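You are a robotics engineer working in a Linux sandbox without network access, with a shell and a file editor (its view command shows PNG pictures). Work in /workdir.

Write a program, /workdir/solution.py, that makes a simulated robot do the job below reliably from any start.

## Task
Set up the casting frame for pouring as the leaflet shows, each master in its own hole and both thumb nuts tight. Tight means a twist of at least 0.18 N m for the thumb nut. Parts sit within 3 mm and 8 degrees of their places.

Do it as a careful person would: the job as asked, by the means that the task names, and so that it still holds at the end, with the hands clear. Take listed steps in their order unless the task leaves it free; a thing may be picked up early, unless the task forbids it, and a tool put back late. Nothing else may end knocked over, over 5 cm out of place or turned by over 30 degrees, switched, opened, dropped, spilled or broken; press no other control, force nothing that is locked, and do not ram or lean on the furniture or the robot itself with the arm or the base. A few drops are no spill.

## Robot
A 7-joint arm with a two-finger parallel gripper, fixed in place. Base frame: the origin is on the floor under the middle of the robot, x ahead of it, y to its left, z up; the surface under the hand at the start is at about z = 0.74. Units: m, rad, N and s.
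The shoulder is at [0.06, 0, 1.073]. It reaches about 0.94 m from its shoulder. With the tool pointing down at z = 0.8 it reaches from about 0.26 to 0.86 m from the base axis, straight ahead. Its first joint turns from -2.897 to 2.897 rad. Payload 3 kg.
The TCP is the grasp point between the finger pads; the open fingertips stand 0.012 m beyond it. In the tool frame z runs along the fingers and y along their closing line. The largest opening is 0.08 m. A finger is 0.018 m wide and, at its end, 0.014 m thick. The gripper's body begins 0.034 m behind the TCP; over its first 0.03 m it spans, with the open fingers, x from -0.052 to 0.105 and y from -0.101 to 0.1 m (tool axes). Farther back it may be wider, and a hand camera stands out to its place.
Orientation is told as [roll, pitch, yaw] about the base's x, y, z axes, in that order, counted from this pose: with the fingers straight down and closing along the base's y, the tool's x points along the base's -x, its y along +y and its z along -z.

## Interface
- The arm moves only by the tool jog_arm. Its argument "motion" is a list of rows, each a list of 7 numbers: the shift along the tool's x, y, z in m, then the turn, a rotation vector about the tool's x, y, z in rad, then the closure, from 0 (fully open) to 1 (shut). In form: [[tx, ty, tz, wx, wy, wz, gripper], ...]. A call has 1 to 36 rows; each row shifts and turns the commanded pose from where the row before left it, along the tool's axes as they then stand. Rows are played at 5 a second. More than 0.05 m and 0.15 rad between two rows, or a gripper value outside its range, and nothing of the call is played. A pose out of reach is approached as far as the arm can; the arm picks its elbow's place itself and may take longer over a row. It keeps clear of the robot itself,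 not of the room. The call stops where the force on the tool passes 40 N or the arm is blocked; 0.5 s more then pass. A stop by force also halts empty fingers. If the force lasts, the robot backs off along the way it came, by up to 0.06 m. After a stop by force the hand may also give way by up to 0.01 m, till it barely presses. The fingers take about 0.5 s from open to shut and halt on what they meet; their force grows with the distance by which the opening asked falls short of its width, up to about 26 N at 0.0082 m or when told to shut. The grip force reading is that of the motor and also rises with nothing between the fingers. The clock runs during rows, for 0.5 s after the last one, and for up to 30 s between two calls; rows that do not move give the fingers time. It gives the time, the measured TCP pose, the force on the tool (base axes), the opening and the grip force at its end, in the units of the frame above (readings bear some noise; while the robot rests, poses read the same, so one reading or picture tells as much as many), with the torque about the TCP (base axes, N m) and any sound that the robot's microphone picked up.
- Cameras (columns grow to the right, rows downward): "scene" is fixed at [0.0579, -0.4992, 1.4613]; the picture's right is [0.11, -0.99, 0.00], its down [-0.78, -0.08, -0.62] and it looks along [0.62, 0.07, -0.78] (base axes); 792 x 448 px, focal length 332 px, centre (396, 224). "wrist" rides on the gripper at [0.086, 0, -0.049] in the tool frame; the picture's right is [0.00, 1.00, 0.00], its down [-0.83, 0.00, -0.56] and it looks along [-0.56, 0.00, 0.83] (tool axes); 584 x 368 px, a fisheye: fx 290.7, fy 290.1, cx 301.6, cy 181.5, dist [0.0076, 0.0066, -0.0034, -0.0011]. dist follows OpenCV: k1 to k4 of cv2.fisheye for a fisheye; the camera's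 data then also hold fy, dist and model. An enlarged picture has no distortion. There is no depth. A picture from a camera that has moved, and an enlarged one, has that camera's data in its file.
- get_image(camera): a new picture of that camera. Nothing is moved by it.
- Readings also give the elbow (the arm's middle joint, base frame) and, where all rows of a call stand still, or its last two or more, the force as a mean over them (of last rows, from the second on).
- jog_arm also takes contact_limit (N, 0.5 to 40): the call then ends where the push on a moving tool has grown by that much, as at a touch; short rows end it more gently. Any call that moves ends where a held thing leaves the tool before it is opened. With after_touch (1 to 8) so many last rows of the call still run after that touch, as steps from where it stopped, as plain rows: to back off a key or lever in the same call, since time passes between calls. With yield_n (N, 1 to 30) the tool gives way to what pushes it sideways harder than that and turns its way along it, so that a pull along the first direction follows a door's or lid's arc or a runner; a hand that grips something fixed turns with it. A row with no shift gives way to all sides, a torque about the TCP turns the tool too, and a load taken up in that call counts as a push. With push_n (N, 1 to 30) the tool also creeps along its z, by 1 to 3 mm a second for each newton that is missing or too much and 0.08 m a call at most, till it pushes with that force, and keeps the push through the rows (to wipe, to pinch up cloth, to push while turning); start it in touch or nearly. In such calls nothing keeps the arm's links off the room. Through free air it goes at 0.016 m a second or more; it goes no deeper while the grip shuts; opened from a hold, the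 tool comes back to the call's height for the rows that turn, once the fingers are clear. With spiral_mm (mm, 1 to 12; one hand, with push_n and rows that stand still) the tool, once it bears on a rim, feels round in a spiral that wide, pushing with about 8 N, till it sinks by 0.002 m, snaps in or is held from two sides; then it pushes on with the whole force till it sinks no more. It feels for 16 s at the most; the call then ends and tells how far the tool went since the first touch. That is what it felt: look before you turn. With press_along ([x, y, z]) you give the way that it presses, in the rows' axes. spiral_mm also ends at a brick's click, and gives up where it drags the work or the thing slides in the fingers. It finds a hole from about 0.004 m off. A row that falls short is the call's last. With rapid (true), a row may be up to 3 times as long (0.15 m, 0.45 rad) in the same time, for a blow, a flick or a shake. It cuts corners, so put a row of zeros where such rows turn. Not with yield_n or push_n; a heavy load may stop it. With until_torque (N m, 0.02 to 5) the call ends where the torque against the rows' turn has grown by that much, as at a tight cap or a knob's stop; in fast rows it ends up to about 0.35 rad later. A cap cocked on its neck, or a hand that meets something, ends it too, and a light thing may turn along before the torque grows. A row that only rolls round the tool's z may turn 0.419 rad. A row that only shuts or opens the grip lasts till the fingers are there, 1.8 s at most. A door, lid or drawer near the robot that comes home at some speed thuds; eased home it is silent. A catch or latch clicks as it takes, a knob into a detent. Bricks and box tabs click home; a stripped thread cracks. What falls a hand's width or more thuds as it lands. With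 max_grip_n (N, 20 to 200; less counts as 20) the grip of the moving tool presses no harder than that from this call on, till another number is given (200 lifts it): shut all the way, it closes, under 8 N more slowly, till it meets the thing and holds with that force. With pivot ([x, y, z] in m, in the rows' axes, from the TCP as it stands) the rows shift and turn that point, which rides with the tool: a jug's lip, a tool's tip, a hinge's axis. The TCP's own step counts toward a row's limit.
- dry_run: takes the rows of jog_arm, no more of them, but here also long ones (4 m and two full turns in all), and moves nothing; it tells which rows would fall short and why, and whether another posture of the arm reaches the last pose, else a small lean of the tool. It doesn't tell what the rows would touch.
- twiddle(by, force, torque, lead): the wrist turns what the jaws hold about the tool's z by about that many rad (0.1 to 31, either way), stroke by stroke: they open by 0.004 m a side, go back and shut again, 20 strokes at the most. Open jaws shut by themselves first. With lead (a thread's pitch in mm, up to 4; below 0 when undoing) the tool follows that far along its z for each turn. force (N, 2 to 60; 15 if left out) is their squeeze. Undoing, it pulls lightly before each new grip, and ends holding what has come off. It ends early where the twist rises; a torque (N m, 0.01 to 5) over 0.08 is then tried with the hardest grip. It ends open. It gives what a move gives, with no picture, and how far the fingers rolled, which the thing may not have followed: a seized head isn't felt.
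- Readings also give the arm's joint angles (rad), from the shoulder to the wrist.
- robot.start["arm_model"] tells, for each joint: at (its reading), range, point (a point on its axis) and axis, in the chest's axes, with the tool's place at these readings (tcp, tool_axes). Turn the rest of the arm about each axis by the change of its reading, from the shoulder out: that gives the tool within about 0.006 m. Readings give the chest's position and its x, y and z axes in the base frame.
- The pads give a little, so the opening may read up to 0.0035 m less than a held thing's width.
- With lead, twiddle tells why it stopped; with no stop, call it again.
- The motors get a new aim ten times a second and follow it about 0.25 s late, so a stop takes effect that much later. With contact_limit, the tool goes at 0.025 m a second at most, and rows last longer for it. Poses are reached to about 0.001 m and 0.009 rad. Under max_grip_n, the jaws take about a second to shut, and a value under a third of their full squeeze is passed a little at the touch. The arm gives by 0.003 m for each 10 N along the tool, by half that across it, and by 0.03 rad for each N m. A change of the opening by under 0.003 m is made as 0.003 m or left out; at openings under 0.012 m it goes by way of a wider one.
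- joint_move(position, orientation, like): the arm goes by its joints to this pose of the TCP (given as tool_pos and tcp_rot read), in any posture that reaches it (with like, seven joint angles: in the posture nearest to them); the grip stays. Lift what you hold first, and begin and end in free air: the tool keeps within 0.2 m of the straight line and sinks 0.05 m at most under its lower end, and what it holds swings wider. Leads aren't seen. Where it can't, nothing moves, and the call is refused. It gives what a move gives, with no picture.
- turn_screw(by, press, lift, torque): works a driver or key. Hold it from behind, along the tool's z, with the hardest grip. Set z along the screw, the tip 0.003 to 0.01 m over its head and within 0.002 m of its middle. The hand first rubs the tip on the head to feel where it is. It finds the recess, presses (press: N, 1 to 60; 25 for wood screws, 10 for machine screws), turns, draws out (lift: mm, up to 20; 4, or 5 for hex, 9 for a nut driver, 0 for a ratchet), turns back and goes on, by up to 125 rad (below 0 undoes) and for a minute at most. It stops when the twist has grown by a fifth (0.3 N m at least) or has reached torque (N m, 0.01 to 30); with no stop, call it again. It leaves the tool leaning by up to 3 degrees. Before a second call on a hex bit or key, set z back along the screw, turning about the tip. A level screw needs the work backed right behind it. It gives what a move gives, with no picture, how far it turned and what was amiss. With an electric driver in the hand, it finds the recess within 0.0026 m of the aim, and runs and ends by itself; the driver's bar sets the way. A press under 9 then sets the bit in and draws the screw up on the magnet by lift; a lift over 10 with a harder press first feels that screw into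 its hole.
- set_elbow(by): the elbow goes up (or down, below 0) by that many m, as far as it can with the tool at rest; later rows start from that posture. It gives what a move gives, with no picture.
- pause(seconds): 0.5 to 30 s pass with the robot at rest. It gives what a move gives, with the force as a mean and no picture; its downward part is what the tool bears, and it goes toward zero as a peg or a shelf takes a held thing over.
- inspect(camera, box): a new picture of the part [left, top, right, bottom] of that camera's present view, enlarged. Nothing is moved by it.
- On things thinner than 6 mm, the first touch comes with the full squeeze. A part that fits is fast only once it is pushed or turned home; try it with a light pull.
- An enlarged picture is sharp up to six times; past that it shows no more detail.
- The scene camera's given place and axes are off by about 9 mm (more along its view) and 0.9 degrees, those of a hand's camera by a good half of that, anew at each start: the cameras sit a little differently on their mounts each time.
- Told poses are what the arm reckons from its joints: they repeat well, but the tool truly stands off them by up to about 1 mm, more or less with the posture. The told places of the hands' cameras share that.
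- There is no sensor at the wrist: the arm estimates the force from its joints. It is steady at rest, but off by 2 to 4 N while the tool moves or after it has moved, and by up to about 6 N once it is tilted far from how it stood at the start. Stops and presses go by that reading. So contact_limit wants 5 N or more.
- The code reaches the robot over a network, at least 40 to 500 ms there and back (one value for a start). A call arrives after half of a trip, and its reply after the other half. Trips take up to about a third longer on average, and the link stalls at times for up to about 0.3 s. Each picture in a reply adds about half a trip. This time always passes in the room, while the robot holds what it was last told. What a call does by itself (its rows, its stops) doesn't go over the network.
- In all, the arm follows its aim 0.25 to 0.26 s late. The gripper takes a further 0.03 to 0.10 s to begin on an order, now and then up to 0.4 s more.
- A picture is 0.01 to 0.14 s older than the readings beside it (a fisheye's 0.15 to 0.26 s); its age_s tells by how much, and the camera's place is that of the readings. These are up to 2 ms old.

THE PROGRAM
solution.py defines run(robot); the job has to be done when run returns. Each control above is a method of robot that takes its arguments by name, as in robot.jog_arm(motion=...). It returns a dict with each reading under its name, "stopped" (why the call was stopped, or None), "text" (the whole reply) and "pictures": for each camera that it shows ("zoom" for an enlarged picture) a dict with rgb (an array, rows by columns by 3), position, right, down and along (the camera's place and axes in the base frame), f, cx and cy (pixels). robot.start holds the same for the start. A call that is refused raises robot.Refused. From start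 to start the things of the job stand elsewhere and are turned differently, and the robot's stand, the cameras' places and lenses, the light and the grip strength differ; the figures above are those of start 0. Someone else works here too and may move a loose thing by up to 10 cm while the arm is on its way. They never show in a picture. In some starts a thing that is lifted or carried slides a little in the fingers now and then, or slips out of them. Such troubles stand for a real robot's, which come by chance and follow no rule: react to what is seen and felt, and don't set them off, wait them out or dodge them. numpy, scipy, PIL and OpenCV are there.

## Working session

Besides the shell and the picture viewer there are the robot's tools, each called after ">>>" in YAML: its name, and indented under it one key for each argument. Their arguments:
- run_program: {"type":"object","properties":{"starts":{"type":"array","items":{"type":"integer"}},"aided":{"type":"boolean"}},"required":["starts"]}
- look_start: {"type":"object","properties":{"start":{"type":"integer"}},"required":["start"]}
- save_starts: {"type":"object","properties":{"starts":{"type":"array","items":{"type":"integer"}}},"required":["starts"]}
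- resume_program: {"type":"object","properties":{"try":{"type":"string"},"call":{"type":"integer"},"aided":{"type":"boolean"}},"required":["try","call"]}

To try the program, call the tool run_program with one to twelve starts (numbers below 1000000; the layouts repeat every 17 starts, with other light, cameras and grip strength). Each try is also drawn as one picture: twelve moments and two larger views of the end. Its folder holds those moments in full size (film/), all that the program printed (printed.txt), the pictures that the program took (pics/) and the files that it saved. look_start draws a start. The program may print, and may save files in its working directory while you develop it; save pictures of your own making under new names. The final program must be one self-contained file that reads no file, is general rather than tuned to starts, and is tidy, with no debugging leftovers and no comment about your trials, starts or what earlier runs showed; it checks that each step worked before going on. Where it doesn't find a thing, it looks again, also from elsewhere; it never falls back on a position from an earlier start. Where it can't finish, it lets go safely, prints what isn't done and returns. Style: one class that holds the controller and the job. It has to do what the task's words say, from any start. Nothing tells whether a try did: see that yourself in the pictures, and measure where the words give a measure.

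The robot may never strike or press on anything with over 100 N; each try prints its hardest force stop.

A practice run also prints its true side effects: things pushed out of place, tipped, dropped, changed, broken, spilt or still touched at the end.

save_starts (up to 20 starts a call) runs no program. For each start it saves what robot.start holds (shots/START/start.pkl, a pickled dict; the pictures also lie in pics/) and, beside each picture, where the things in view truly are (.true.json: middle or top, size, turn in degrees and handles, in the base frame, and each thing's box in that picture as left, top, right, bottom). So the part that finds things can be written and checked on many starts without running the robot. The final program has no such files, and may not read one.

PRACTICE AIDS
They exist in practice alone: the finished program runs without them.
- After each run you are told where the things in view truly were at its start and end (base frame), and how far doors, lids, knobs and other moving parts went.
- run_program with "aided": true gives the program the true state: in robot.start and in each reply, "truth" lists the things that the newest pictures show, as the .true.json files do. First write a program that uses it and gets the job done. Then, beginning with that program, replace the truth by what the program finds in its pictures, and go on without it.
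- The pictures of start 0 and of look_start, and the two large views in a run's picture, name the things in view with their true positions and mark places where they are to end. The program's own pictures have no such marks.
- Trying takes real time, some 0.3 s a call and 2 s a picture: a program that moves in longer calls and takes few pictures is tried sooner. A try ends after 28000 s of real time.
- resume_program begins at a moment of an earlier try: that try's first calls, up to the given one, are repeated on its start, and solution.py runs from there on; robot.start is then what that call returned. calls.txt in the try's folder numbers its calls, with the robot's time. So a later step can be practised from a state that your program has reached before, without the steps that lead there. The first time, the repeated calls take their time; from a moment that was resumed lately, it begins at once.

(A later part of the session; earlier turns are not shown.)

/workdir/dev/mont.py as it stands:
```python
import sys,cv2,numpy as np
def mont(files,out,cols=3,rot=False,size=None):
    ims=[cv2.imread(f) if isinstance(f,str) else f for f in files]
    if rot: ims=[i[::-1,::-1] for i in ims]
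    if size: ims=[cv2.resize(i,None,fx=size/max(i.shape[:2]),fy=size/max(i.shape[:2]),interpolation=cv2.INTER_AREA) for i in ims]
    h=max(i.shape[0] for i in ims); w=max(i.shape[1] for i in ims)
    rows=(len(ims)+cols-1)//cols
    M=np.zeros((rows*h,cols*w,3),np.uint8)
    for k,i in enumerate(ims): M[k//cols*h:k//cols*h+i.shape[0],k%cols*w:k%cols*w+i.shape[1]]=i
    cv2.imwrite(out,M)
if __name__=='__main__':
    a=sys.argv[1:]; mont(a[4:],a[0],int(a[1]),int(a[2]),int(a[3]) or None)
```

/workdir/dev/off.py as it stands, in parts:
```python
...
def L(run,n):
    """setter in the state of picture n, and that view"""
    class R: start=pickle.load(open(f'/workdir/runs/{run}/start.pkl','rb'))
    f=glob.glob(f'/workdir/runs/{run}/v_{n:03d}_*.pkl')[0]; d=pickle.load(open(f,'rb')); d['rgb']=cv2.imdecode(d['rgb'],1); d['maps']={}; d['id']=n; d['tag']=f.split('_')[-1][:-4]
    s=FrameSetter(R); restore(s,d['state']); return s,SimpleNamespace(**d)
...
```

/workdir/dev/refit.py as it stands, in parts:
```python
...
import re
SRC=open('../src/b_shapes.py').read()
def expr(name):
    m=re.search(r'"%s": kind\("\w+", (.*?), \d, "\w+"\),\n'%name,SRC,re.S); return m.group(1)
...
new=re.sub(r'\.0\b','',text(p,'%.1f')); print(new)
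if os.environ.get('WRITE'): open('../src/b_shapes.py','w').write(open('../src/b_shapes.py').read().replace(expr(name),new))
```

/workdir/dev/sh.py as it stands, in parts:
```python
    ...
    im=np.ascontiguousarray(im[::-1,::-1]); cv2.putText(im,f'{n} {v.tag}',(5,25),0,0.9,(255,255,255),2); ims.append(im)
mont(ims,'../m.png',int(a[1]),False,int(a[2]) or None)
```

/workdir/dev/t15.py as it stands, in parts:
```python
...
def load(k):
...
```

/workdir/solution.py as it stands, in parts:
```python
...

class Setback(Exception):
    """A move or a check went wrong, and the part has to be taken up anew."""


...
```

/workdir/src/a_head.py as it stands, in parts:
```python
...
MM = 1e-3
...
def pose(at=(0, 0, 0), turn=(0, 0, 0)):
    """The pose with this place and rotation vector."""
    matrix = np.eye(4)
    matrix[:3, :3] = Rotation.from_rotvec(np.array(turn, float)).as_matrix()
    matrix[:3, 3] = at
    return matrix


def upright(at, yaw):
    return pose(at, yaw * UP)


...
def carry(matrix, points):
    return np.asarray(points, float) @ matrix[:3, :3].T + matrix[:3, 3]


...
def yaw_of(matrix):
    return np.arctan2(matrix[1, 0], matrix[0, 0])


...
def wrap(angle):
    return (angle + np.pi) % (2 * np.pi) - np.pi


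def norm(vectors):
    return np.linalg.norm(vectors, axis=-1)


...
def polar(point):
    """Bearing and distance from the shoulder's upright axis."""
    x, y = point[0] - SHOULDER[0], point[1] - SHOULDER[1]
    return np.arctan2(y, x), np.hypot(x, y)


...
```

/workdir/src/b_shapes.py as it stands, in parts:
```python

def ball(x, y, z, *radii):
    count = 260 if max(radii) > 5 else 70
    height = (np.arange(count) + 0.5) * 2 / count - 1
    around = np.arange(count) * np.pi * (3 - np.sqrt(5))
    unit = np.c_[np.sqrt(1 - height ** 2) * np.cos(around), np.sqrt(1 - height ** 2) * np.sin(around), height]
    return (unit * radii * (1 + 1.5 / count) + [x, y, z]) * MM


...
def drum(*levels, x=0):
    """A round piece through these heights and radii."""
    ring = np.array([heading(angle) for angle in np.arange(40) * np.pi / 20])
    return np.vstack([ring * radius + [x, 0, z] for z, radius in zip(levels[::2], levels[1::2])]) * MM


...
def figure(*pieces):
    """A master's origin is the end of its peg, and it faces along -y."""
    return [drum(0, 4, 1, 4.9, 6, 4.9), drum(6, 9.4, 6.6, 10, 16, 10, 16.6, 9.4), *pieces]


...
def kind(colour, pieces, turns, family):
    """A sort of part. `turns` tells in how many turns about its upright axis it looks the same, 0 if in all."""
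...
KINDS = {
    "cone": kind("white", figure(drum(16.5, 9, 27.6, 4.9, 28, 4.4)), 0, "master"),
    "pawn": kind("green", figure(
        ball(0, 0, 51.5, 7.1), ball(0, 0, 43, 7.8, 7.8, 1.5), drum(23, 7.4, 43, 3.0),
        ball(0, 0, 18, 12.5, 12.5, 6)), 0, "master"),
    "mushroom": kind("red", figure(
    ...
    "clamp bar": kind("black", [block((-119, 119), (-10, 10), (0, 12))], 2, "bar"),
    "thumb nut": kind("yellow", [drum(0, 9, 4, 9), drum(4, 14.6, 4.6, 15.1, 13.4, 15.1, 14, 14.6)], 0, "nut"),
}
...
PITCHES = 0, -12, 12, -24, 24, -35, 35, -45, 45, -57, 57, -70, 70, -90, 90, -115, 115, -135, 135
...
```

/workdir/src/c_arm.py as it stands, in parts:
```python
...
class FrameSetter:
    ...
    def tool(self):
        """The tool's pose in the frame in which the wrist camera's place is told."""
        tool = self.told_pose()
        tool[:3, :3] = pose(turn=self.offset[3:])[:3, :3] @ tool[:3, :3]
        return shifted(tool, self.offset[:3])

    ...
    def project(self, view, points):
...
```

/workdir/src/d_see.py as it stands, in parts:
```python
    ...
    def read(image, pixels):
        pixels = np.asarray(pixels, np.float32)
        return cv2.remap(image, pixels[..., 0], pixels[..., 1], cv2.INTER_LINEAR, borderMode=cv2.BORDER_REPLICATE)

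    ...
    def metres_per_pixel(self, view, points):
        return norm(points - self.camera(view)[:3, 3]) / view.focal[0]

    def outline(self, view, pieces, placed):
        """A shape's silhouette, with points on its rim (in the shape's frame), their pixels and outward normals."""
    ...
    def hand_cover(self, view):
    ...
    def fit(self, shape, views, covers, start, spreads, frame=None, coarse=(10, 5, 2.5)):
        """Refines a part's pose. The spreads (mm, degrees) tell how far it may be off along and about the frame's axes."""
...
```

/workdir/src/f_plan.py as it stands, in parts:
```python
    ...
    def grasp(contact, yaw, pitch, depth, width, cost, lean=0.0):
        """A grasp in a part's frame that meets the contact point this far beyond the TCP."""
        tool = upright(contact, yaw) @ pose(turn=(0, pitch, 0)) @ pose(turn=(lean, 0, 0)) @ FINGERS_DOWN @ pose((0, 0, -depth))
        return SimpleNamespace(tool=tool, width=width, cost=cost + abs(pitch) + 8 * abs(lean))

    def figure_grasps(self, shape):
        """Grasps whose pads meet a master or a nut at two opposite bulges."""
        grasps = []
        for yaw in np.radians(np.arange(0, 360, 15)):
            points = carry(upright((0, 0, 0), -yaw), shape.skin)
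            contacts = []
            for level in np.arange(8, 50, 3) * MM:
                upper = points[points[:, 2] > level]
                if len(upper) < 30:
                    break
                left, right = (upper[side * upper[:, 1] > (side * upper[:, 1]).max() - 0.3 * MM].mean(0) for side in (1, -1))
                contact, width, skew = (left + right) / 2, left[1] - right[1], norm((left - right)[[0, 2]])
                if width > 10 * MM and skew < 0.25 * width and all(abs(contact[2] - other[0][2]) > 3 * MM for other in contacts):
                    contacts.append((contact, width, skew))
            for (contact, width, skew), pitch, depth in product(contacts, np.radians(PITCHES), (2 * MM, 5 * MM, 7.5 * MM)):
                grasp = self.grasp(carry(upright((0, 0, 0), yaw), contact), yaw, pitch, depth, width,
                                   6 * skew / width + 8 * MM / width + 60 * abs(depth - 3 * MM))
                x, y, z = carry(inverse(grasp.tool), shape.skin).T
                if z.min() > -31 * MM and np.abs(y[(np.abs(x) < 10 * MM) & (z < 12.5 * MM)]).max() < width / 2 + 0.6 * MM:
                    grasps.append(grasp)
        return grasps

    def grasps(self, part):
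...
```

View /workdir/start0/pics/000_scene.png

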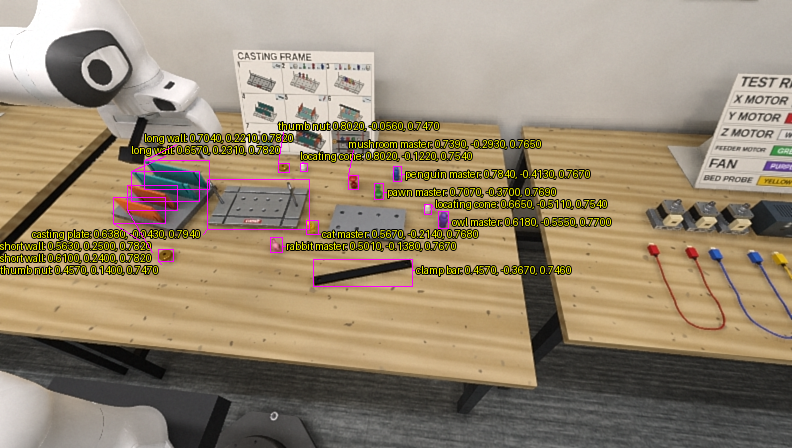

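```bash
cd /workdir && cat runs/013_start0/log.txt | cut -c1-200 | head -150; ls runs/013_start0 | head -30
```

```text
  25.7 #16  calibrate True n6 mount [ 5.4 -3.5 -1.3] [-7.9 -1.1  1.7] plate [638.4 -42.9 739.8 y-87.9 t0.0]
  52.3 #36  fit_plate v16 0.68 moved [-0.1 -1.2 -0.0 y0.3 t0.0]
  52.3 #36  spot_parts leaflet [872.3 -124.9 739.9 y-88.6 t0.0] missing []
  52.3 #36  ===== cone 0 real 66
  93.3 #42  fit_anew v19 [803.0 -121.5 739.9 y9.9 t0.0] 0.85
  93.3 #42  plan at [ 0.1  0.  20.8] pitch 0 w 19.7 goal [659.4 -96.0 749.8 y32.4 t0.0] direct True
  98.7 #45  fit v22 0.94 moved [0.1 -0.0 -0.0 y0.0 t0.0]
 104.4 #49  lower False miss [ 0.5  0.5 -0.2] mrad [ 2.2 -5.8  5.2]
 108.1 #52  pick width 18.9 force [-1.5, 0.8, -1.2] [ 0.4  0.1 20.5] [ 0.3  0.2 -0.3]
 111.3 #54  fit v23 0.74 moved [1.0 -0.3 0.1 y0.5 t3.8]
 111.3 #54  fit v23 0.72 moved [12.2 -1.0 -10.1 y4.6 t1.5]
 111.3 #54  fit v23 0.71 moved [12.2 -1.1 -4.1 y-1.1 t1.4]
 111.3 #54  measure_held [-0.6 -0.2 20.4] [-0.1 -3.6  0.2]
 111.3 #55  fit_plate v24 0.77 moved [0.1 1.5 0.1 y-0.2 t0.0]
 117.4 #59  lower False miss [-0.1  0.2 -0.4] mrad [-1.8 -7.2  5.1]
 117.4 #60  fit v25 0.85 moved [1.5 -0.2 -0.2 y0.2 t4.8]
 117.4 #60  fit v25 0.66 moved [17.8 -2.9 -15.7 y2.3 t7.0]
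 117.4 #60  fit v25 0.71 moved [13.2 -2.7 -6.9 y5.0 t5.3]
 117.4 #60  measure_held [-2.1 -0.4 20.5] [-0.9 -8.4  0.4]
 117.4 #61  fit_plate v26 0.77 moved [0.1 -0.2 -0.0 y-0.0 t0.0]
 120.4 #63  lower False miss [-0.   0.7 -0.2] mrad [ 2.8  2.2 -0.4]
 122.6 #64       ! jog_arm stopped in row 8: the force on the tool changed by as much as was asked; the commanded pose now lies on the row's line, as far along as the tool got ['tool_pos: [0.6625, -0.
 123.5 #65  rise 11.5
 125.6 #67  lower False miss [ 0.2 -0.2  0.2] mrad [-2.3 -4.6  1. ]
 125.6 #68  fit v27 0.87 moved [0.5 0.3 -0.1 y0.2 t1.5]
 125.6 #68  fit v27 0.79 moved [-0.5 -0.1 1.8 y-1.3 t6.2]
 125.6 #68  fit v27 0.64 moved [3.7 0.2 5.8 y0.1 t17.7]
 125.6 #68  measure_held [-2.5 -0.1 20.5] [ 0.  -9.6  0.6]
 125.6 #69  fit_plate v28 0.78 moved [-0.3 0.1 0.1 y0.0 t0.0]
 128.1 #71  lower False miss [-0.3  0.1  0.2] mrad [-1.4 -1.3 -2. ]
 129.9 #72       ! jog_arm stopped in row 6: the force on the tool changed by as much as was asked; the commanded pose now lies on the row's line, as far along as the tool got ['tool_pos: [0.6607, -0.
 130.7 #73  rise 9.9
 132.8 #75  lower False miss [ 0.  -0.1  0.2] mrad [ 0.  2. -0.]
 132.8 #76  fit v29 0.84 moved [-0.2 0.0 0.1 y0.1 t0.8]
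 132.8 #76  fit v29 0.76 moved [-2.1 0.1 2.2 y-0.8 t3.4]
 132.8 #76  fit v29 0.72 moved [-0.9 0.4 4.6 y1.8 t4.2]
 132.8 #76  measure_held [-2.3 -0.1 20.5] [ 0.  -8.8  0.7]
 132.8 #77  fit_plate v30 0.76 moved [0.1 -0.1 0.1 y-0.0 t0.0]
 135.4 #79  lower False miss [-0.2  0.3  0.4] mrad [-3.5 -1.2 -1.2]
 137.1 #80       ! jog_arm stopped in row 6: the force on the tool changed by as much as was asked; the commanded pose now lies on the row's line, as far along as the tool got ['tool_pos: [0.6605, -0.
 137.8 #81  rise 9.5
 140.0 #83  lower False miss [-0.5 -0.2  0.3] mrad [-3.5 -1.2 -0. ]
 140.0 #84  fit v31 0.84 moved [0.1 0.1 -0.0 y0.0 t0.4]
 140.0 #84  fit v31 0.82 moved [-1.8 0.2 -0.8 y-3.3 t10.1]
 140.0 #84  fit v31 0.75 moved [5.3 -0.3 -2.7 y-0.4 t10.2]
 140.0 #84  measure_held [-2.4 -0.  20.4] [ 0.3 -9.   0.8]
 140.0 #85  fit_plate v32 0.78 moved [-0.0 0.1 0.1 y-0.0 t0.0]
 142.4 #87  lower False miss [ 0.4 -0.6 -0.3] mrad [ 2.8 -0.3  0. ]
 144.2 #88       ! jog_arm stopped in row 6: the force on the tool changed by as much as was asked; the commanded pose now lies on the row's line, as far along as the tool got ['tool_pos: [0.6609, -0.
 145.0 #89  rise 9.8
 147.1 #91  lower False miss [-0.2  0.3  0.5] mrad [ 2.8 -0.3  0.3]
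 147.1 #92  fit v33 0.86 moved [0.0 -0.0 -0.0 y-0.0 t0.1]
 147.1 #92  fit v33 0.86 moved [0.1 -0.2 -0.1 y1.1 t0.5]
 147.1 #92  fit v33 0.79 moved [1.2 0.2 1.7 y1.0 t11.3]
 147.1 #92  measure_held [-2.5 -0.  20.5] [ 0.3 -9.   0.7]
 147.1 #93  fit_plate v34 0.79 moved [0.1 -0.1 0.0 y0.0 t0.0]
 149.6 #95  lower False miss [ 0.1 -0.2  0.4] mrad [ 0.9  0.5 -0. ]
 151.9 #96       ! jog_arm stopped in row 9: the force on the tool changed by as much as was asked; the commanded pose now lies on the row's line, as far along as the tool got ['tool_pos: [0.6623, -0.
 151.9 #96  insert [2.4 -0.3 0.7 y0.0 t0.3]
 164.9 #105  fit_anew v35 [660.7 -96.0 749.6 y-35.6 t1.3] 0.88
 164.9 #105  is_home True [0.2 0.1 -0.2 y-0.0 t1.3]
 164.9 #105  fit_part [0.2 0.1 -0.2 y-0.0 t1.3]
 164.9 #105  ===== mushroom 1 real 136
 175.6 #111  fit_anew v38 [740.3 -292.6 739.8 y-138.2 t0.2] 0.76
 175.6 #111  plan at [-0.1  0.  43.6] pitch 0 w 26.0 goal [657.9 -24.0 749.8 y-87.9 t0.0] direct True
 180.8 #114  fit v41 0.76 moved [-0.1 0.1 -0.0 y-0.0 t0.0]
 186.2 #118  lower False miss [-0.3 -0.1  0.2] mrad [6.6 3.  0.5]
 189.7 #121  pick width 24.0 force [-0.5, -0.7, -0.8] [-0.1 -0.3 43.7] [  -0.4   -0.5 -150. ]
 193.9 #123  fit v42 0.86 moved [-0.5 0.6 0.0 y0.1 t1.0]
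 193.9 #123  fit v42 0.69 moved [-2.1 1.4 -2.5 y2.8 t1.2]
 193.9 #123  fit v42 0.71 moved [-1.6 1.2 4.1 y20.7 t0.8]
 193.9 #123  measure_held [-0.9 -0.6 43.7] [   0.7   -1.2 -150. ]
 193.9 #124  fit_plate v43 0.73 moved [0.0 -0.2 0.0 y-0.1 t0.0]
 199.9 #128  lower False miss [-0.3  0.  -0. ] mrad [-1.8  6.1 -2.4]
 199.9 #129  fit v44 0.84 moved [0.1 -0.0 0.0 y0.0 t0.1]
 199.9 #129  fit v44 0.68 moved [-1.6 1.0 -2.8 y3.4 t2.2]
 199.9 #129  fit v44 0.70 moved [-1.0 0.6 4.1 y20.8 t1.7]
 199.9 #129  measure_held [-0.8 -0.6 43.7] [   0.6   -1.2 -149.9]
 199.9 #130  fit_plate v45 0.77 moved [0.2 -0.2 0.0 y-0.0 t0.0]
 202.4 #132  lower False miss [ 0.2 -0.2  0.2] mrad [-0.1  1.2 -2.1]
 204.5 #133       ! jog_arm stopped in row 8: the force on the tool changed by as much as was asked; the commanded pose now lies on the row's line, as far along as the tool got ['tool_pos: [0.6566, -0
 205.2 #134  rise 11.5
 207.4 #136  lower False miss [-0.5  0.6  0.4] mrad [-0.   5.6 -1.1]
 207.4 #137  fit v46 0.83 moved [-0.9 0.7 -0.0 y0.1 t1.5]
 207.4 #137  fit v46 0.66 moved [-2.8 1.9 -3.2 y1.9 t1.0]
 207.4 #137  fit v46 0.70 moved [-1.8 1.3 4.3 y22.2 t0.2]
 207.4 #137  measure_held [-1.9 -0.8 43.7] [   2.4   -2.1 -149.8]
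 207.4 #138  fit_plate v47 0.76 moved [0.0 0.0 0.0 y0.0 t0.0]
 210.0 #140  lower False miss [-0.   0.2 -0.2] mrad [0.7 2.3 3.6]
 212.4 #141  insert [0.3 -0.0 -0.5 y-0.1 t0.0]
 225.7 #150  fit_anew v48 [658.4 -23.9 749.2 y-88.1 t1.3] 0.81
 225.7 #150  is_home True [-0.3 0.8 -0.6 y-0.1 t1.3]
 225.7 #150  fit_part [-0.3 0.8 -0.6 y-0.1 t1.3]
 225.7 #150  ===== penguin 2 real 178
 237.5 #156  fit_anew v51 [786.0 -413.2 739.7 y-34.1 t0.0] 0.85
 237.5 #156  plan at [-1.7 -3.5 54.3] pitch 12 w 18.4 goal [656.3 11.7 749.8 y-88.0 t0.0] direct True
 243.9 #159  fit v54 0.97 moved [-0.5 -0.2 0.0 y0.1 t0.0]
 249.4 #163  lower False miss [-0.1  0.6 -0.6] mrad [-2.3  1.1  6.8]
 252.7 #166  pick width 17.8 force [-0.7, -0.1, -1.5] [ 9.9  3.5 54.4] [-0.  12.3 -0.4]
 257.9 #168  fit v55 0.45 moved [2.3 -6.3 0.1 y1.4 t6.8]
 257.9 #168  fit v55 0.93 moved [0.5 -9.9 0.4 y-2.4 t11.7]
 257.9 #168  fit v55 0.91 moved [0.5 -9.9 6.5 y-2.2 t11.6]
 257.9 #168  measure_held [ 9.4 -6.4 54.1] [-11.9  11.9  -1.5]
 257.9 #169  fit_plate v56 0.78 moved [-0.6 -0.1 -0.0 y-0.0 t0.0]
 264.3 #173  lower False miss [-0.4 -0.3 -0.1] mrad [-4.4 -2.7 -5.3]
 264.3 #174  fit v57 0.93 moved [-0.0 -0.1 0.0 y-0.3 t0.2]
 264.3 #174  measure_held [ 9.4 -6.5 54.1] [-12.1  12.   -1.8]
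 264.3 #175  fit_plate v58 0.71 moved [-0.2 0.2 -0.0 y-0.0 t0.0]
 266.7 #177  lower False miss [0.2 0.2 0.7] mrad [5.5 2.9 7.7]
 269.4 #178       ! jog_arm stopped in row 9: the force on the tool changed by as much as was asked; the commanded pose now lies on the row's line, as far along as the tool got ['tool_pos: [0.6508, 0.
 269.4 #178  insert [0.0 0.3 0.0 y-0.1 t0.2]
 283.2 #187  fit_anew v59 [656.3 11.8 750.0 y-88.9 t0.3] 0.95
 283.2 #187  is_home True [0.6 -0.1 0.1 y-0.9 t0.3]
 283.2 #187  fit_part [0.6 -0.1 0.1 y-0.9 t0.3]
 283.2 #187  ===== pawn 3 real 213
 295.3 #193  fit_anew v62 [708.3 -369.5 740.0 y8.9 t0.0] 0.85
 295.3 #193  plan at [ 0.1 -0.1 44.9] pitch 0 w 15.4 goal [658.9 -59.5 749.8 y92.0 t0.0] direct True
 301.6 #196  fit v65 0.93 moved [0.0 0.3 -0.1 y-0.0 t0.1]
 307.4 #200  lower False miss [ 0.9 -0.2  0.8] mrad [0.7 4.8 2.5]
 310.9 #203  pick width 14.3 force [-0.2, 0.6, -2.2] [ 0.8  0.1 45.7] [-0.  -0.3 29.9]
 315.4 #205  fit v66 0.95 moved [0.5 -0.8 -0.2 y-0.4 t1.3]
 315.4 #205  measure_held [-0.  -0.4 45.9] [-0.7 -1.4 29.5]
 315.4 #206  fit_plate v67 0.74 moved [0.6 0.1 -0.0 y0.1 t0.0]
 321.7 #210  lower False miss [-0.4 -0.2 -0.2] mrad [-1.7  4.4 -0.2]
 321.7 #211  fit v68 0.95 moved [0.0 -0.1 -0.0 y-0.4 t0.1]
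 321.7 #211  measure_held [-0.1 -0.5 45.9] [-0.9 -1.4 29. ]
 321.7 #212  fit_plate v69 0.80 moved [-0.1 0.3 -0.0 y-0.0 t0.0]
 323.9 #214  lower False miss [ 0.3 -0.  -0.2] mrad [ 0.4 -6.3  0.2]
 326.9 #215       ! jog_arm stopped in row 9: the force on the tool changed by as much as was asked; the commanded pose now lies on the row's line, as far along as the tool got ['tool_pos: [0.6591, -0
 326.9 #215  insert [0.0 -0.2 0.0 y-0.0 t0.0]
 339.4 #224  fit_anew v70 [659.1 -60.2 749.1 y14.0 t0.1] 0.88
 339.4 #224  is_home True [-0.2 -0.2 -0.7 y0.0 t0.1]
 339.4 #224  fit_part [-0.2 -0.2 -0.7 y0.0 t0.1]
 339.4 #224  ===== cone 4 real 248
 352.1 #230  fit_anew v73 [665.9 -510.7 739.8 y6.4 t0.0] 0.92
 352.1 #230  SETBACK in plan there is no way to grasp the cone
 377.2 #252  fit_plate v83 0.64 moved [0.1 -1.1 -0.0 y0.1 t0.0]
 377.2 #252  spot_parts leaflet [872.0 -124.5 739.9 y-88.6 t0.0] missing []
 377.2 #252  recover 
 412.9 #258  fit_anew v86 [666.0 -511.1 739.9 y1.5 t0.0] 0.92
 412.9 #258  plan at [-1.5  2.5 22.7] pitch 24 w 19.8 goal [615.5 10.4 749.8 y62.2 t0.0] direct True
 419.0 #261  fit v89 0.88 moved [0.1 0.2 -0.0 y0.0 t0.0]
 424.6 #265  lower False miss [-0.8 -0.2 -0.5] mrad [-3.7 -2.4 -0.4]
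 428.1 #268  pick width 18.7 force [-0.1, 1.6, -1.3] [ 5.6 -0.  21.6] [12.4 21.7 59.1]
 434.3 #270  fit v90 0.81 moved [0.3 -0.7 -0.0 y-0.0 t2.3]
 434.3 #270  fit v90 0.49 moved [-14.2 26.7 2.3 y1.0 t17.0]
 434.3 #270  fit v90 0.51 moved [-15.9 32.6 10.3 y4.7 t16.9]
 434.3 #270  measure_held [ 5.  -0.2 21.9] [11.3 19.6 59.2]
 434.3 #271  fit_plate v91 0.71 moved [-0.1 0.5 -0.1 y-0.1 t0.0]
 440.6 #275  lower False miss [ 0.2 -0.2  0.1] mrad [-2.7 -0.2  1.2]
calls.txt
film
film.png
log.txt
pics
printed.txt
solution.py
start.pkl
state_0036_fit_part.pkl
state_0042_plan.pkl
state_0105_fit_part.pkl
state_0111_plan.pkl
state_0150_fit_part.pkl
state_0156_plan.pkl
state_0187_fit_part.pkl
state_0193_plan.pkl
state_0224_fit_part.pkl
state_0230_plan.pkl
state_0230_recover.pkl
state_0258_plan.pkl
state_0321_recover.pkl
state_0349_recover.pkl
state_end.pkl
v_001_findplate.pkl
v_002_findplate.pkl
v_003_findplate.pkl
v_004_findplate.pkl
v_005_findplate.pkl
v_006_findplate.pkl
v_007_findplate.pkl
```

```bash
cd /workdir && python3 - <<'E'
import re
s=open('src/b_shapes.py').read()
s=s.replace("return [drum(0, 4, 1, 4.9, 6, 4.9), drum(6, 9.4, 6.6, 10, 16, 10, 16.6, 9.4), *pieces]","return [drum(0, 3.9, 1.1, 5, 6, 5), drum(6.1, 10, 16.1, 10, 16.9, 9.2), *pieces]")
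s=s.replace("figure(drum(16.5, 9, 27.6, 4.9, 28, 4.4))","figure(drum(16.9, 9, 28, 4.6))")
open('src/b_shapes.py','w').write(s)
E
cd dev; (BASE=1 python3 refit.py cone 011_start24 011_start36 013_start0 013_start3 > /tmp/a.txt 2>&1 &) ; BASE=1 python3 refit.py pawn 011_start24 011_start36 013_start0 013_start3; sleep 15; cat /tmp/a.txt
```

```text
pawn ['t', 't', 't', 'h']
 agreement [0.89 0.92 0.82 0.72]
 agreement [0.93 0.93 0.86 0.95]
 hand shifts [[0.1, -0.1, 0.3, 0.4, -0.7, 1.2]]
list_of(drum(0, 3.9, 1.3, 5.4, 6, 5), drum(6.2, 9.9, 16.1, 10, 16.9, 9.2), 
        ball(0, 0, 51.6, 7.1), ball(0, 0, 43.1, 7.8, 7.8, 0.1), drum(23, 7.4, 43, 3),
        ball(0, 0, 18, 12.4, 12.3, 7))
cone ['t', 't', 't', 't', 't', 'h', 't', 't', 'h', 't', 'h', 't', 'h', 'h', 't', 'h', 't']
 agreement [0.81 0.76 0.86 0.79 0.82 0.59 0.89 0.87 0.71 0.9  0.65 0.85 0.66 0.55 0.86 0.4  0.82]
 agreement [0.91 0.85 0.95 0.91 0.87 0.88 0.95 0.95 0.8  0.96 0.88 0.94 0.79 0.85 0.93 0.82 0.92]
 hand shifts [[0.1, -0.2, 0.1, -0.2, -0.2, 0.5], [0.8, -0.4, -0.2, -1.7, -3.3, -3.6], [0.4, -0.1, -0.1, -0.1, -1.2, -0.2], [0.5, -0.1, -0.2, -0.2, -1.1, 0.6]]
list_of(drum(0, 4, 1.2, 5, 6, 5), drum(6.2, 10, 16.8, 10, 16.9, 9.2), drum(17, 9.2, 27.5, 4.9))
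```

```bash
cd /workdir && python3 - <<'E'
s=open('src/b_shapes.py').read()
s=s.replace("return [drum(0, 3.9, 1.1, 5, 6, 5), drum(6.1, 10, 16.1, 10, 16.9, 9.2), *pieces]","return [drum(0, 4, 1.2, 5, 6, 5), drum(6.1, 10, 16.6, 10), *pieces]")
s=s.replace("figure(drum(16.9, 9, 28, 4.6))","figure(drum(16.6, 9.3, 27.6, 4.9))")
open('src/b_shapes.py','w').write(s)
E
cd dev; cat > t16.py <<'E'
from off import *
ims=[]
for run,n in [('013_start0',19),('013_start0',20),('013_start0',21),('013_start0',23),('013_start0',90),('013_start0',35)]:
    s,v=L(run,n); K=KINDS['cone']
    p=s.held or min([p for p in s.parts if p.name=='cone'],key=lambda p:norm(s.project(v,carry(p.pose,K.middle))-np.array(v.rgb.shape[1::-1])/2))
    if s.held: T,sc=s.fit(K,[v],[s.hand_cover(v)],v.tool@s.in_hand,(.5,1,.3,2,1,3),v.tool,coarse=())
    else: T,sc=s.fit(K,[v],[s.hand_cover(v)],p.pose,(3,3,.1,.1,.1,3),coarse=(3,))
    c=s.project(v,carry(T,K.middle)); r=int(22*MM/s.metres_per_pixel(v,carry(T,K.middle)))
    f=440/(2*r); M=np.array([[f,0,220-f*c[0]],[0,f,220-f*c[1]]])
    im=cv2.warpAffine(np.ascontiguousarray(v.rgb[...,::-1]),M,(440,440),flags=cv2.INTER_CUBIC)
    for q in s.outline(v,K.pieces,T)[2][::2]: cv2.circle(im,tuple(map(int,np.round((M@[*q,1])*4))),4,(255,0,255),-1,shift=2)
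    im=np.ascontiguousarray(im[::-1,::-1]); cv2.putText(im,'%d %.2f'%(n,sc),(5,25),0,.8,(0,0,0),2); ims.append(im)
mont(ims,'../m.png',3,False,None)
E
python3 t16.py
```

```text
(no output)
```

View /workdir/m.png

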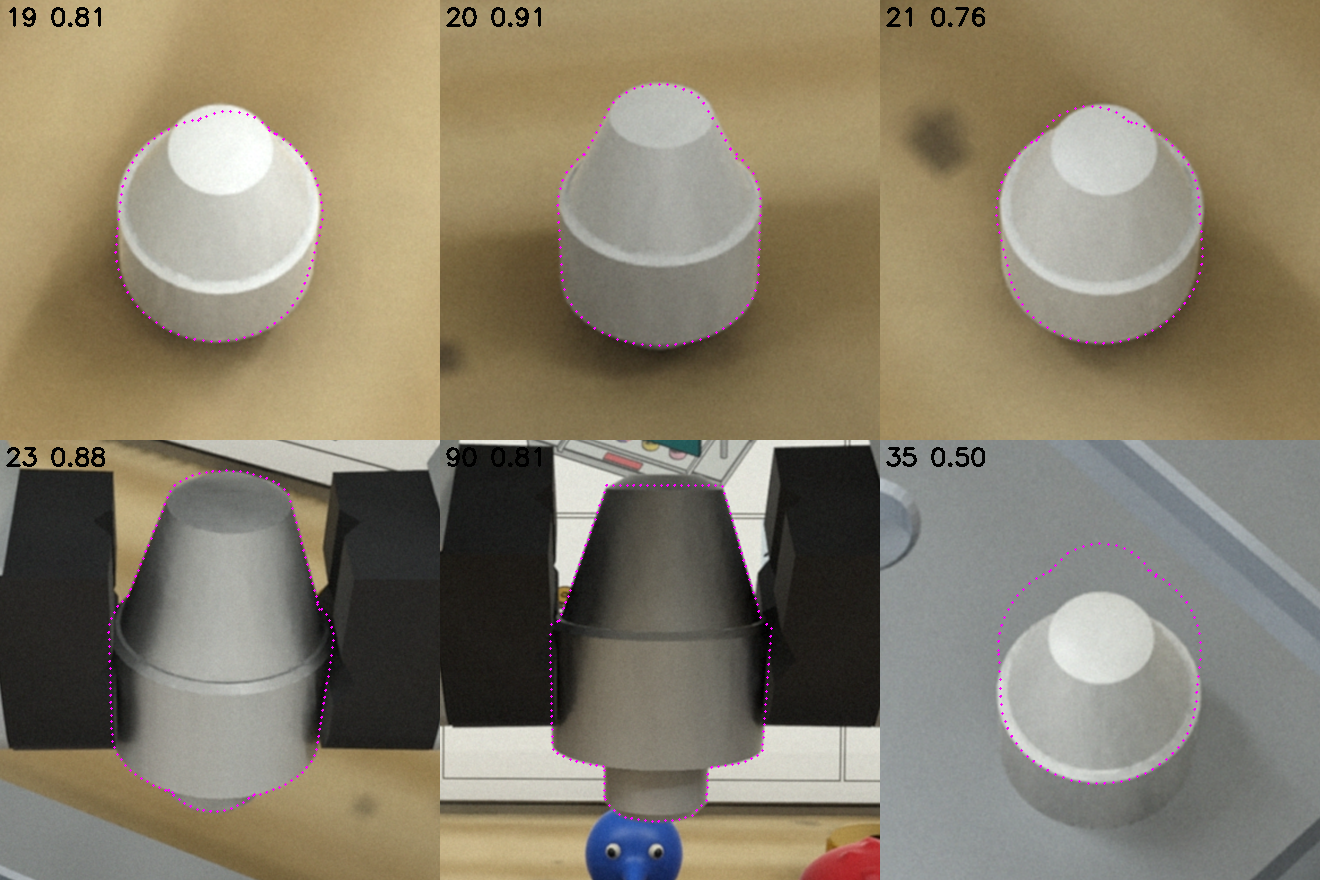

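```bash
cd /workdir && python3 - <<'E'
s=open('src/b_shapes.py').read()
s=s.replace("return [drum(0, 4, 1.2, 5, 6, 5), drum(6.1, 10, 16.6, 10), *pieces]","return [drum(0, 4, 1.1, 5, 6, 5), drum(6.1, 10, 16.3, 10, 17, 9.2), *pieces]")
s=s.replace("figure(drum(16.6, 9.3, 27.6, 4.9))","figure(drum(17, 9.1, 27.8, 4.9))")
open('src/b_shapes.py','w').write(s)
E
cd dev; cat > t17.py <<'E'
import sys; sys.argv=sys.argv[:1]
exec(open('t15.py').read().split('G={}')[0])
for k in range(17):
    s=load(k); o=[]
    bar=s.parts[12]; ends=[polar(carry(bar.pose,[x,0,0]))[1] for x in(-.119,0,.119)]
    ang=np.degrees(wrap(2*(yaw_of(bar.pose)-polar(bar.pose[:3,3])[0]))/2)
    print(k,'studs',np.round([polar(carry(s.plate,[x,0,0]))[1] for x in(-.109,0,.109)],3),'bar',np.round(ends,3),'%.0f'%ang,'far',[(p.name,round(polar(p.pose[:3,3])[1],3)) for p in s.parts if polar(p.pose[:3,3])[1]>.79 and p is not bar],'near %.2f'%min(polar(p.pose[:3,3])[1] for p in s.parts))
E
python3 t17.py; for k in mushroom penguin owl; do WRITE=1 python3 refit.py $k 011_start24 011_start36 013_start0 013_start3; done
```

```text
0 studs [0.58 0.58 0.6 ] bar [0.65 0.54 0.44] -30 far [('penguin', np.float64(0.834)), ('cone', np.float64(0.792))] near 0.42
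1 studs [0.59 0.58 0.59] bar [0.71 0.76 0.81] -65 far [('cone', np.float64(0.832)), ('penguin', np.float64(0.887))] near 0.39
2 studs [0.6  0.7  0.81] bar [0.82 0.85 0.9 ] -68 far [('cone', np.float64(0.84)), ('rabbit', np.float64(0.8))] near 0.43
3 studs [0.56 0.56 0.58] bar [0.73 0.75 0.78] -79 far [('mushroom', np.float64(0.837)), ('cat', np.float64(0.804))] near 0.40
4 studs [0.65 0.64 0.65] bar [0.8  0.8  0.81] 88 far [('mushroom', np.float64(0.871)), ('rabbit', np.float64(0.79)), ('cat', np.float64(0.9))] near 0.45
5 studs [0.61 0.6  0.61] bar [0.43 0.43 0.46] 82 far [] near 0.43
6 studs [0.61 0.61 0.63] bar [0.77 0.84 0.92] -52 far [('mushroom', np.float64(0.79)), ('cone', np.float64(0.856))] near 0.45
7 studs [0.61 0.63 0.67] bar [0.82 0.86 0.91] -67 far [('mushroom', np.float64(0.829)), ('cone', np.float64(0.838)), ('rabbit', np.float64(0.799))] near 0.45
8 studs [0.69 0.69 0.7 ] bar [0.78 0.79 0.81] -83 far [('cone', np.float64(0.824)), ('owl', np.float64(0.879)), ('thumb nut', np.float64(0.821))] near 0.44
9 studs [0.63 0.65 0.69] bar [0.72 0.78 0.85] -57 far [('penguin', np.float64(0.833)), ('owl', np.float64(0.888))] near 0.41
10 studs [0.61 0.6  0.61] bar [0.92 0.82 0.72] 33 far [('cat', np.float64(0.827))] near 0.35
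11 studs [0.66 0.61 0.59] bar [0.73 0.7  0.68] -77 far [('long wall', np.float64(0.806))] near 0.32
12 studs [0.58 0.59 0.61] bar [0.74 0.85 0.97] 17 far [('cat', np.float64(0.798))] near 0.45
13 studs [0.51 0.62 0.72] bar [0.82 0.84 0.88] 77 far [] near 0.38
14 studs [0.61 0.61 0.63] bar [0.8  0.83 0.88] -71 far [] near 0.39
15 studs [0.46 0.57 0.68] bar [0.69 0.73 0.79] -64 far [('mushroom', np.float64(0.821))] near 0.38
16 studs [0.69 0.67 0.68] bar [0.73 0.76 0.8 ] -72 far [('penguin', np.float64(0.867)), ('cat', np.float64(0.803))] near 0.41
mushroom ['f', 't', 't', 'h']
 agreement [0.84 0.82 0.76 0.76]
 agreement [0.86 0.85 0.79 0.96]
 hand shifts [[0.1, 0.1, -0.2, 0.3, -0.7, -0.4]]
figure(
        ball(0, 0, 41.4, 13, 13, 6.9), drum(18, 5, 38, 3.5), ball(0, 0, 17.5, 10.4, 10.4, 1.8),
        rod(7.5, -3.9, 19.5, 2, 9.9, -5.3, 27.5, 1.8), ball(9.7, -5.2, 27.6, 4.2, 4.2, 2.5))Traceback (most recent call last):
  File "/workdir/dev/refit.py", line 34, in <module>
    name=sys.argv[1]; E=expr(name); G=groups(name,sys.argv[2:]); print(name,[g[4][0] for g in G])
                        ~~~~^^^^^^
  File "/workdir/dev/refit.py", line 6, in expr
    m=re.search(r'"%s": kind\("\w+", (.*?), \d, "\w+"\),\n'%name,SRC,re.S); return m.group(1)
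                                                                                   ^^^^^^^
AttributeError: 'NoneType' object has no attribute 'group'
Traceback (most recent call last):
  File "/workdir/dev/refit.py", line 34, in <module>
    name=sys.argv[1]; E=expr(name); G=groups(name,sys.argv[2:]); print(name,[g[4][0] for g in G])
                        ~~~~^^^^^^
  File "/workdir/dev/refit.py", line 6, in expr
    m=re.search(r'"%s": kind\("\w+", (.*?), \d, "\w+"\),\n'%name,SRC,re.S); return m.group(1)
                                                                                   ^^^^^^^
AttributeError: 'NoneType' object has no attribute 'group'
```

```bash
cd /workdir && wc -l src/b_shapes.py && python3 - <<'E'
t=open('solution.py').read()
a=open('src/a_head.py').read()
i=t.index('\n\ndef ball('); j=t.index('\n\nclass Setback')
print(t[:i]==a, repr(t[i-30:i+12]), repr(a[-30:]))
s=t[i:j]
import re
print(re.search(r'    return \[drum\(0.*',s).group(0)); print(re.search(r'    "cone": .*',s).group(0)); print(re.search(r'    "thumb nut": kind.*',s).group(0))
s=re.sub(r'    return \[drum\(0.*','    return [drum(0, 4, 1.1, 5, 6, 5), drum(6.1, 10, 16.3, 10, 17, 9.2), *pieces]',s)
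s=re.sub(r'    "cone": .*','    "cone": kind("white", figure(drum(17, 9.1, 27.8, 4.9)), 0, "master"),',s)
s=re.sub(r'    "thumb nut": kind.*','    "thumb nut": kind("yellow", [drum(0, 9, 4, 9), drum(4, 14.6, 4.6, 15.1, 13.4, 15.1, 14, 14.6)], 0, "nut"),',s)
open('src/b_shapes.py','w').write(s)
r=open('dev/refit.py').read()
r=r.replace("open('../src/b_shapes.py','w').write(open('../src/b_shapes.py').read().replace(expr(name),new))","txt=open('../src/b_shapes.py').read().replace(expr(name),new); open('../src/b_shapes.py','w').write(txt)")
open('dev/refit.py','w').write(r)
E
wc -l src/b_shapes.py; sed -n 55,90p src/b_shapes.py; tail -12 src/b_shapes.py; which git; mkdir -p bak; cp -r src bak/src_$(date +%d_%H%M)
```

```text
0 src/b_shapes.py
True ']) / np.hypot(0.8277, 0.5611)\n\n\ndef ball(x' ']) / np.hypot(0.8277, 0.5611)\n'
    return [drum(0, 4.2, 0.8, 4.9, 6, 4.9), drum(6, 10, 16.5, 10), *pieces]
    "cone": kind("white", figure(drum(16.5, 9.3, 28, 4.8)), 0, "master"),
    "thumb nut": kind("yellow", [drum(0, 9, 4, 9), drum(4, 15, 13.5, 15, 14, 14.5)], 0, "nut"),
178 src/b_shapes.py


def fingers(opening):
    half = opening / 2 / MM
    pad = block((-9, 9), (half, half + 14), (-6, 12))
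    link = np.vstack([block((-9, 9), (half + 6, half + 14), (-6,)), block((-11, 11), (half + 12, half + 26), (-25, -34))])
    return [*pair(pad, 1), *pair(link, 1)]


def kind(colour, pieces, turns, family):
    """A sort of part. `turns` tells in how many turns about its upright axis it looks the same, 0 if in all."""
    corners = np.vstack(pieces)
    corners = corners[ConvexHull(corners).vertices]
    return SimpleNamespace(colour=colour, pieces=pieces, turns=turns, family=family, corners=corners,
                           middle=UP * corners[:, 2].max() / 2, radius=np.ptp(corners, axis=0).max() / 2,
                           sunk=11 * MM if family == "wall" else -1, skin=skin(pieces, 1.5 * MM))


KINDS = {
    "cone": kind("white", figure(drum(17, 9.1, 27.8, 4.9)), 0, "master"),
    "pawn": kind("green", figure(
        ball(0, 0, 51.5, 7.1), ball(0, 0, 43, 7.8, 7.8, 1.5), drum(23, 7.4, 43, 3.0),
        ball(0, 0, 18, 12.5, 12.5, 6)), 0, "master"),
    "mushroom": kind("red", figure(
        ball(0, 0, 41.5, 13.1, 13.1, 6.8), drum(18, 5, 38, 3.5), ball(0, 0, 17.3, 10, 10, 1.9),
        rod(7.3, -3.9, 19.3, 1.9, 9.9, -5.3, 27.5, 1.8), ball(9.5, -5.2, 27.3, 4.1, 4.1, 2.5)), 1, "master"),
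    "penguin": kind("blue", figure(
        ball(0, 0, 29.8, 10.2, 9.4, 15.8), ball(0, -0.9, 47.5, 6.8), rod(0, -6.1, 47.5, 2.1, 0, -12.4, 46.5, 0.4),
        *pair(rod(9.1, 0, 39, 2.7, 14.1, 0.7, 25.5, 1.3)), *pair(ball(4.1, -7.8, 17.5, 2.8, 4.5, 1.2)),
        ball(0, 9.6, 18.2, 3.6, 4.2, 1.9)), 1, "master"),
    "owl": kind("purple", figure(
        ball(0, 0, 31.5, 11.8, 10.5, 17.3), ball(0, -0.9, 48, 10.5, 9.1, 8.3), *pair(rod(5.6, 0, 52.2, 3, 9.1, 0, 58.5, 0.7)),
        *pair(ball(10.5, 1.2, 32.5, 2.8, 7, 11.2)), *pair(ball(4.1, -8.5, 18.2, 3.2, 3.9, 1.7)),
        rod(0, -9.1, 47.2, 1.9, 0, -11.6, 44.5, 0.5)), 1, "master"),
    "cat": kind("yellow", figure(
        ball(0, 1.9, 26.6, 9.2, 10.3, 11.1), ball(0, -1.5, 36.6, 6.5, 6.2, 8.1), ball(0, -3.4, 46.6, 6.9, 6.1, 5.8),
    "label": (340, 375, 0.22, 1, 0.3, 9),
}
WOOD_RATIOS = np.array([1.145, 1.0, 0.712])

SURVEY_RINGS = (0.5, 0.22), (0.66, 0.1)
PITCHES = 0, -12, 12, -24, 24, -35, 35, -45, 45, -57, 57, -70, 70, -90, 90, -115, 115, -135, 135
GRIP, RELEASE, TIGHT = 26, 7 * MM, 0.35

# How far over its seat a part first meets the frame, how far over it it may be let go, and the push (N) it may get.
INSERTIONS = {"master": (6 * MM, 2.5 * MM, 7), "long wall": (8 * MM, 3 * MM, 10), "short wall": (72 * MM, 3 * MM, 10),
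              "clamp bar": (27 * MM, 4 * MM, 10), "thumb nut": (15 * MM, 11 * MM, 6)}
ASIDE = np.array([(0, 0), (0, 0), (0.7, 0), (-0.7, 0), (0, 0.7), (0, -0.7), (1, 1), (-1, -1), (1, -1), (-1, 1)]) * MMwhich: no git in (/usr/local/sbin:/usr/local/bin:/usr/sbin:/usr/bin:/sbin:/bin)
```

```bash
cd /workdir/dev; sed -i 's/"%s": kind\\("\\w+", (.\*?), \\d, "\\w+"\\),\\n/"%s": kind\\("\\w+", (.*?), \\d, "\\w+"\\),\\n/' refit.py; for k in mushroom penguin owl cat rabbit "thumb nut"; do timeout 250 python3 refit.py "$k" 011_start24 011_start36 013_start0 013_start3; done 2>&1 | cut -c1-220
```

```text
mushroom ['f', 't', 't', 'h']
 agreement [0.84 0.82 0.76 0.76]
 agreement [0.86 0.85 0.79 0.96]
 hand shifts [[0.1, 0.1, -0.2, 0.3, -0.7, -0.4]]
figure(
        ball(0, 0, 41.4, 13, 13, 6.9), drum(18, 5, 38, 3.5), ball(0, 0, 17.5, 10.4, 10.4, 1.8),
        rod(7.5, -3.9, 19.5, 2, 9.9, -5.3, 27.5, 1.8), ball(9.7, -5.2, 27.6, 4.2, 4.2, 2.5))
penguin ['t', 't', 't']
 agreement [0.83 0.89 0.84]
 agreement [0.86 0.91 0.86]
 hand shifts []
figure(
        ball(0, 0, 29.6, 10.3, 9.5, 15.9), ball(0, -0.8, 47.5, 6.8), rod(0, -6.4, 47.5, 2.1, 0, -12.3, 46.4, 0.5),
        *pair(rod(9.1, 0, 39.1, 2.8, 14, 0.7, 25.5, 1.4)), *pair(ball(4.2, -7.7, 17.4, 2.9, 4.6, 1.2)),
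        ball(0, 9.6, 18.1, 3.6, 4.3, 2))
owl ['t', 't']
 agreement [0.92 0.94]
 agreement [0.93 0.96]
 hand shifts []
figure(
        ball(0, 0, 30.9, 11.9, 10.4, 17.4), ball(0, -0.8, 47.6, 10.5, 9.2, 8.4), *pair(rod(5.8, 0, 52.2, 2.9, 9.2, 0, 58.5, 0.7)),
        *pair(ball(10.5, 1.2, 32.1, 2.8, 7.1, 11.2)), *pair(ball(4.2, -8.4, 17.9, 3.2, 4.1, 2)),
        rod(0, -9.1, 46.9, 2, 0, -11.5, 44.3, 0.6))
cat ['t', 't']
 agreement [0.77 0.87]
 agreement [0.82 0.91]
 hand shifts []
figure(
        ball(0, 1.9, 26.5, 9.2, 10.4, 11.6), ball(0, -1.6, 36.8, 6.4, 6.1, 8.2), ball(0, -3.5, 46.4, 6.8, 6.1, 5.8),
        *pair(rod(3.5, -2.7, 49.2, 2.6, 5.3, -2.7, 54.7, 0.6)), *pair(rod(2.6, -5.6, 34, 2.6, 3, -7.5, 17.8, 2.3)),
        *pair(ball(6.6, -1.4, 18.3, 2.9, 6.9, 2.3)), rod(0, 11.1, 19.1, 1.5, 9.4, 10.2, 18.6, 1.8),
        rod(8.9, 9.7, 18.6, 2.2, 11.3, 0.6, 18.4, 2.5), rod(12, 0.9, 18.5, 1.9, 10.3, -7.9, 18.2, 0.8))
rabbit ['t', 't']
 agreement [0.83 0.84]
 agreement [0.88 0.88]
 hand shifts []
figure(
        ball(0, 2.1, 24.2, 8, 10.2, 9.2), ball(0, -4.7, 35.1, 5.4, 6.5, 5.2), *pair(ball(2.9, -1.4, 45.1, 1.9, 1.5, 7.7)),
        ball(0, 12.7, 21.5, 2.8), *pair(rod(2.7, -6.2, 27.7, 1.6, 2.5, -7.5, 17.8, 2.2)),
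        *pair(ball(5.6, -0.8, 18.1, 3.1, 8.2, 2.3)))
thumb nut ['t', 't', 't', 't']
 agreement [0.85 0.86 0.9  0.86]
 agreement [0.9  0.89 0.94 0.92]
 hand shifts []
[drum(0, 9, 4, 9), drum(4.1, 14.6, 4.8, 15.2, 13.4, 15.2, 14.1, 14.7)]
```

```bash
cd /workdir && python3 - <<'E'
s=open('src/f_plan.py').read()
old=s[s.index("                left, right = (upper[side"):s.index("                grasp = self.grasp(carry(upright((0, 0, 0), yaw), contact)")]
new='''                sinkings = [(side * upper[:, 1]).max() - side * upper[:, 1] for side in (1, -1)]
                left, right = (upper[sinking < 0.3 * MM].mean(0) for sinking in sinkings)
                contact, width, skew = (left + right) / 2, left[1] - right[1], norm((left - right)[[0, 2]])
                if (min((sinking < MM).sum() for sinking in sinkings) >= 12 and skew < 0.25 * width
                        and all(abs(contact[2] - other[0][2]) > 2 * MM for other in contacts)):
                    contacts.append((contact, width, skew))
            for (contact, width, skew), pitch, depth in product(contacts, np.radians(PITCHES), np.array([2, 5, 7.5, 9]) * MM):
'''
s=s.replace(old,new)
s=s.replace("return SimpleNamespace(tool=tool, width=width,","return SimpleNamespace(tool=tool, contact=np.array(contact), width=width,")
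open('src/f_plan.py','w').write(s)
E
cd dev; cat > t18.py <<'E'
from off import *
s,v=L('013_start0',19)
for p in s.parts[:8]+s.parts[-1:]:
    G=s.grasps(p); C={}
    for g in G:
        yaw=int(round(np.degrees(np.arctan2(-g.tool[0,1],g.tool[1,1]))))%180
        C.setdefault((round(g.contact[2]*1e3/3)*3),set()).add((yaw,round(g.width*1e3)))
    print(p.name,len(G))
    for z in sorted(C): print('   ',z,' '.join('%d:%d'%c for c in sorted(C[z])))
E
python3 t18.py
```

```text
cone 3648
    12 0:20 15:20 30:20 45:20 60:20 75:20 90:20 105:20 120:20 135:20 150:20 165:20
    15 0:20 15:20 30:20 45:20 60:20 75:20 90:20 105:20 120:20 135:20 150:20 165:20
mushroom 1734
    42 0:26 15:26 30:26 45:26 60:26 75:26 90:26 105:26 120:26 135:26 150:26 165:26
penguin 72
    48 60:13 75:13 90:13 105:13 120:13
pawn 3736
    18 0:25 15:25 30:25 45:25 60:25 75:25 90:25 105:25 120:25 135:25 150:25 165:25
    42 0:15 15:15 30:16 45:15 60:15 75:15 90:15 105:15 120:15 135:15 150:15 165:15
    51 0:14 15:14 30:14 45:14 60:14 75:14 90:14 105:14 120:14 135:14 150:14 165:14
cone 3648
    12 0:20 15:20 30:20 45:20 60:20 75:20 90:20 105:20 120:20 135:20 150:20 165:20
    15 0:20 15:20 30:20 45:20 60:20 75:20 90:20 105:20 120:20 135:20 150:20 165:20
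rabbit 1512
    12 60:20 75:20 90:20 105:20 120:20
    15 75:20 90:20 105:20 120:20
    18 60:20
    24 75:16 90:16 105:16
    36 90:11
    45 0:3 75:9 90:9 105:9
owl 1966
    33 60:26 75:27 90:26 105:27 120:26
    36 60:26 75:27 90:26 120:26
    39 75:26 90:26 105:26
    48 15:18 30:19 45:19 60:20 75:21 90:21 105:21 120:20 135:19 150:19 165:18
cat 2104
    15 105:24
    18 0:23 15:23 75:23 105:23 120:25
    21 0:23 75:23
    24 15:22 30:21
    27 60:19 75:18 90:18 105:18 150:21
    30 75:18 90:18 105:18 165:22
    45 30:12 45:13 75:13 105:13 120:13 135:13
    48 0:12 15:12 60:13 90:14 150:12 165:12
thumb nut 1824
    12 0:30 15:30 30:30 45:30 60:30 75:30 90:30 105:30 120:30 135:30 150:30 165:30
```

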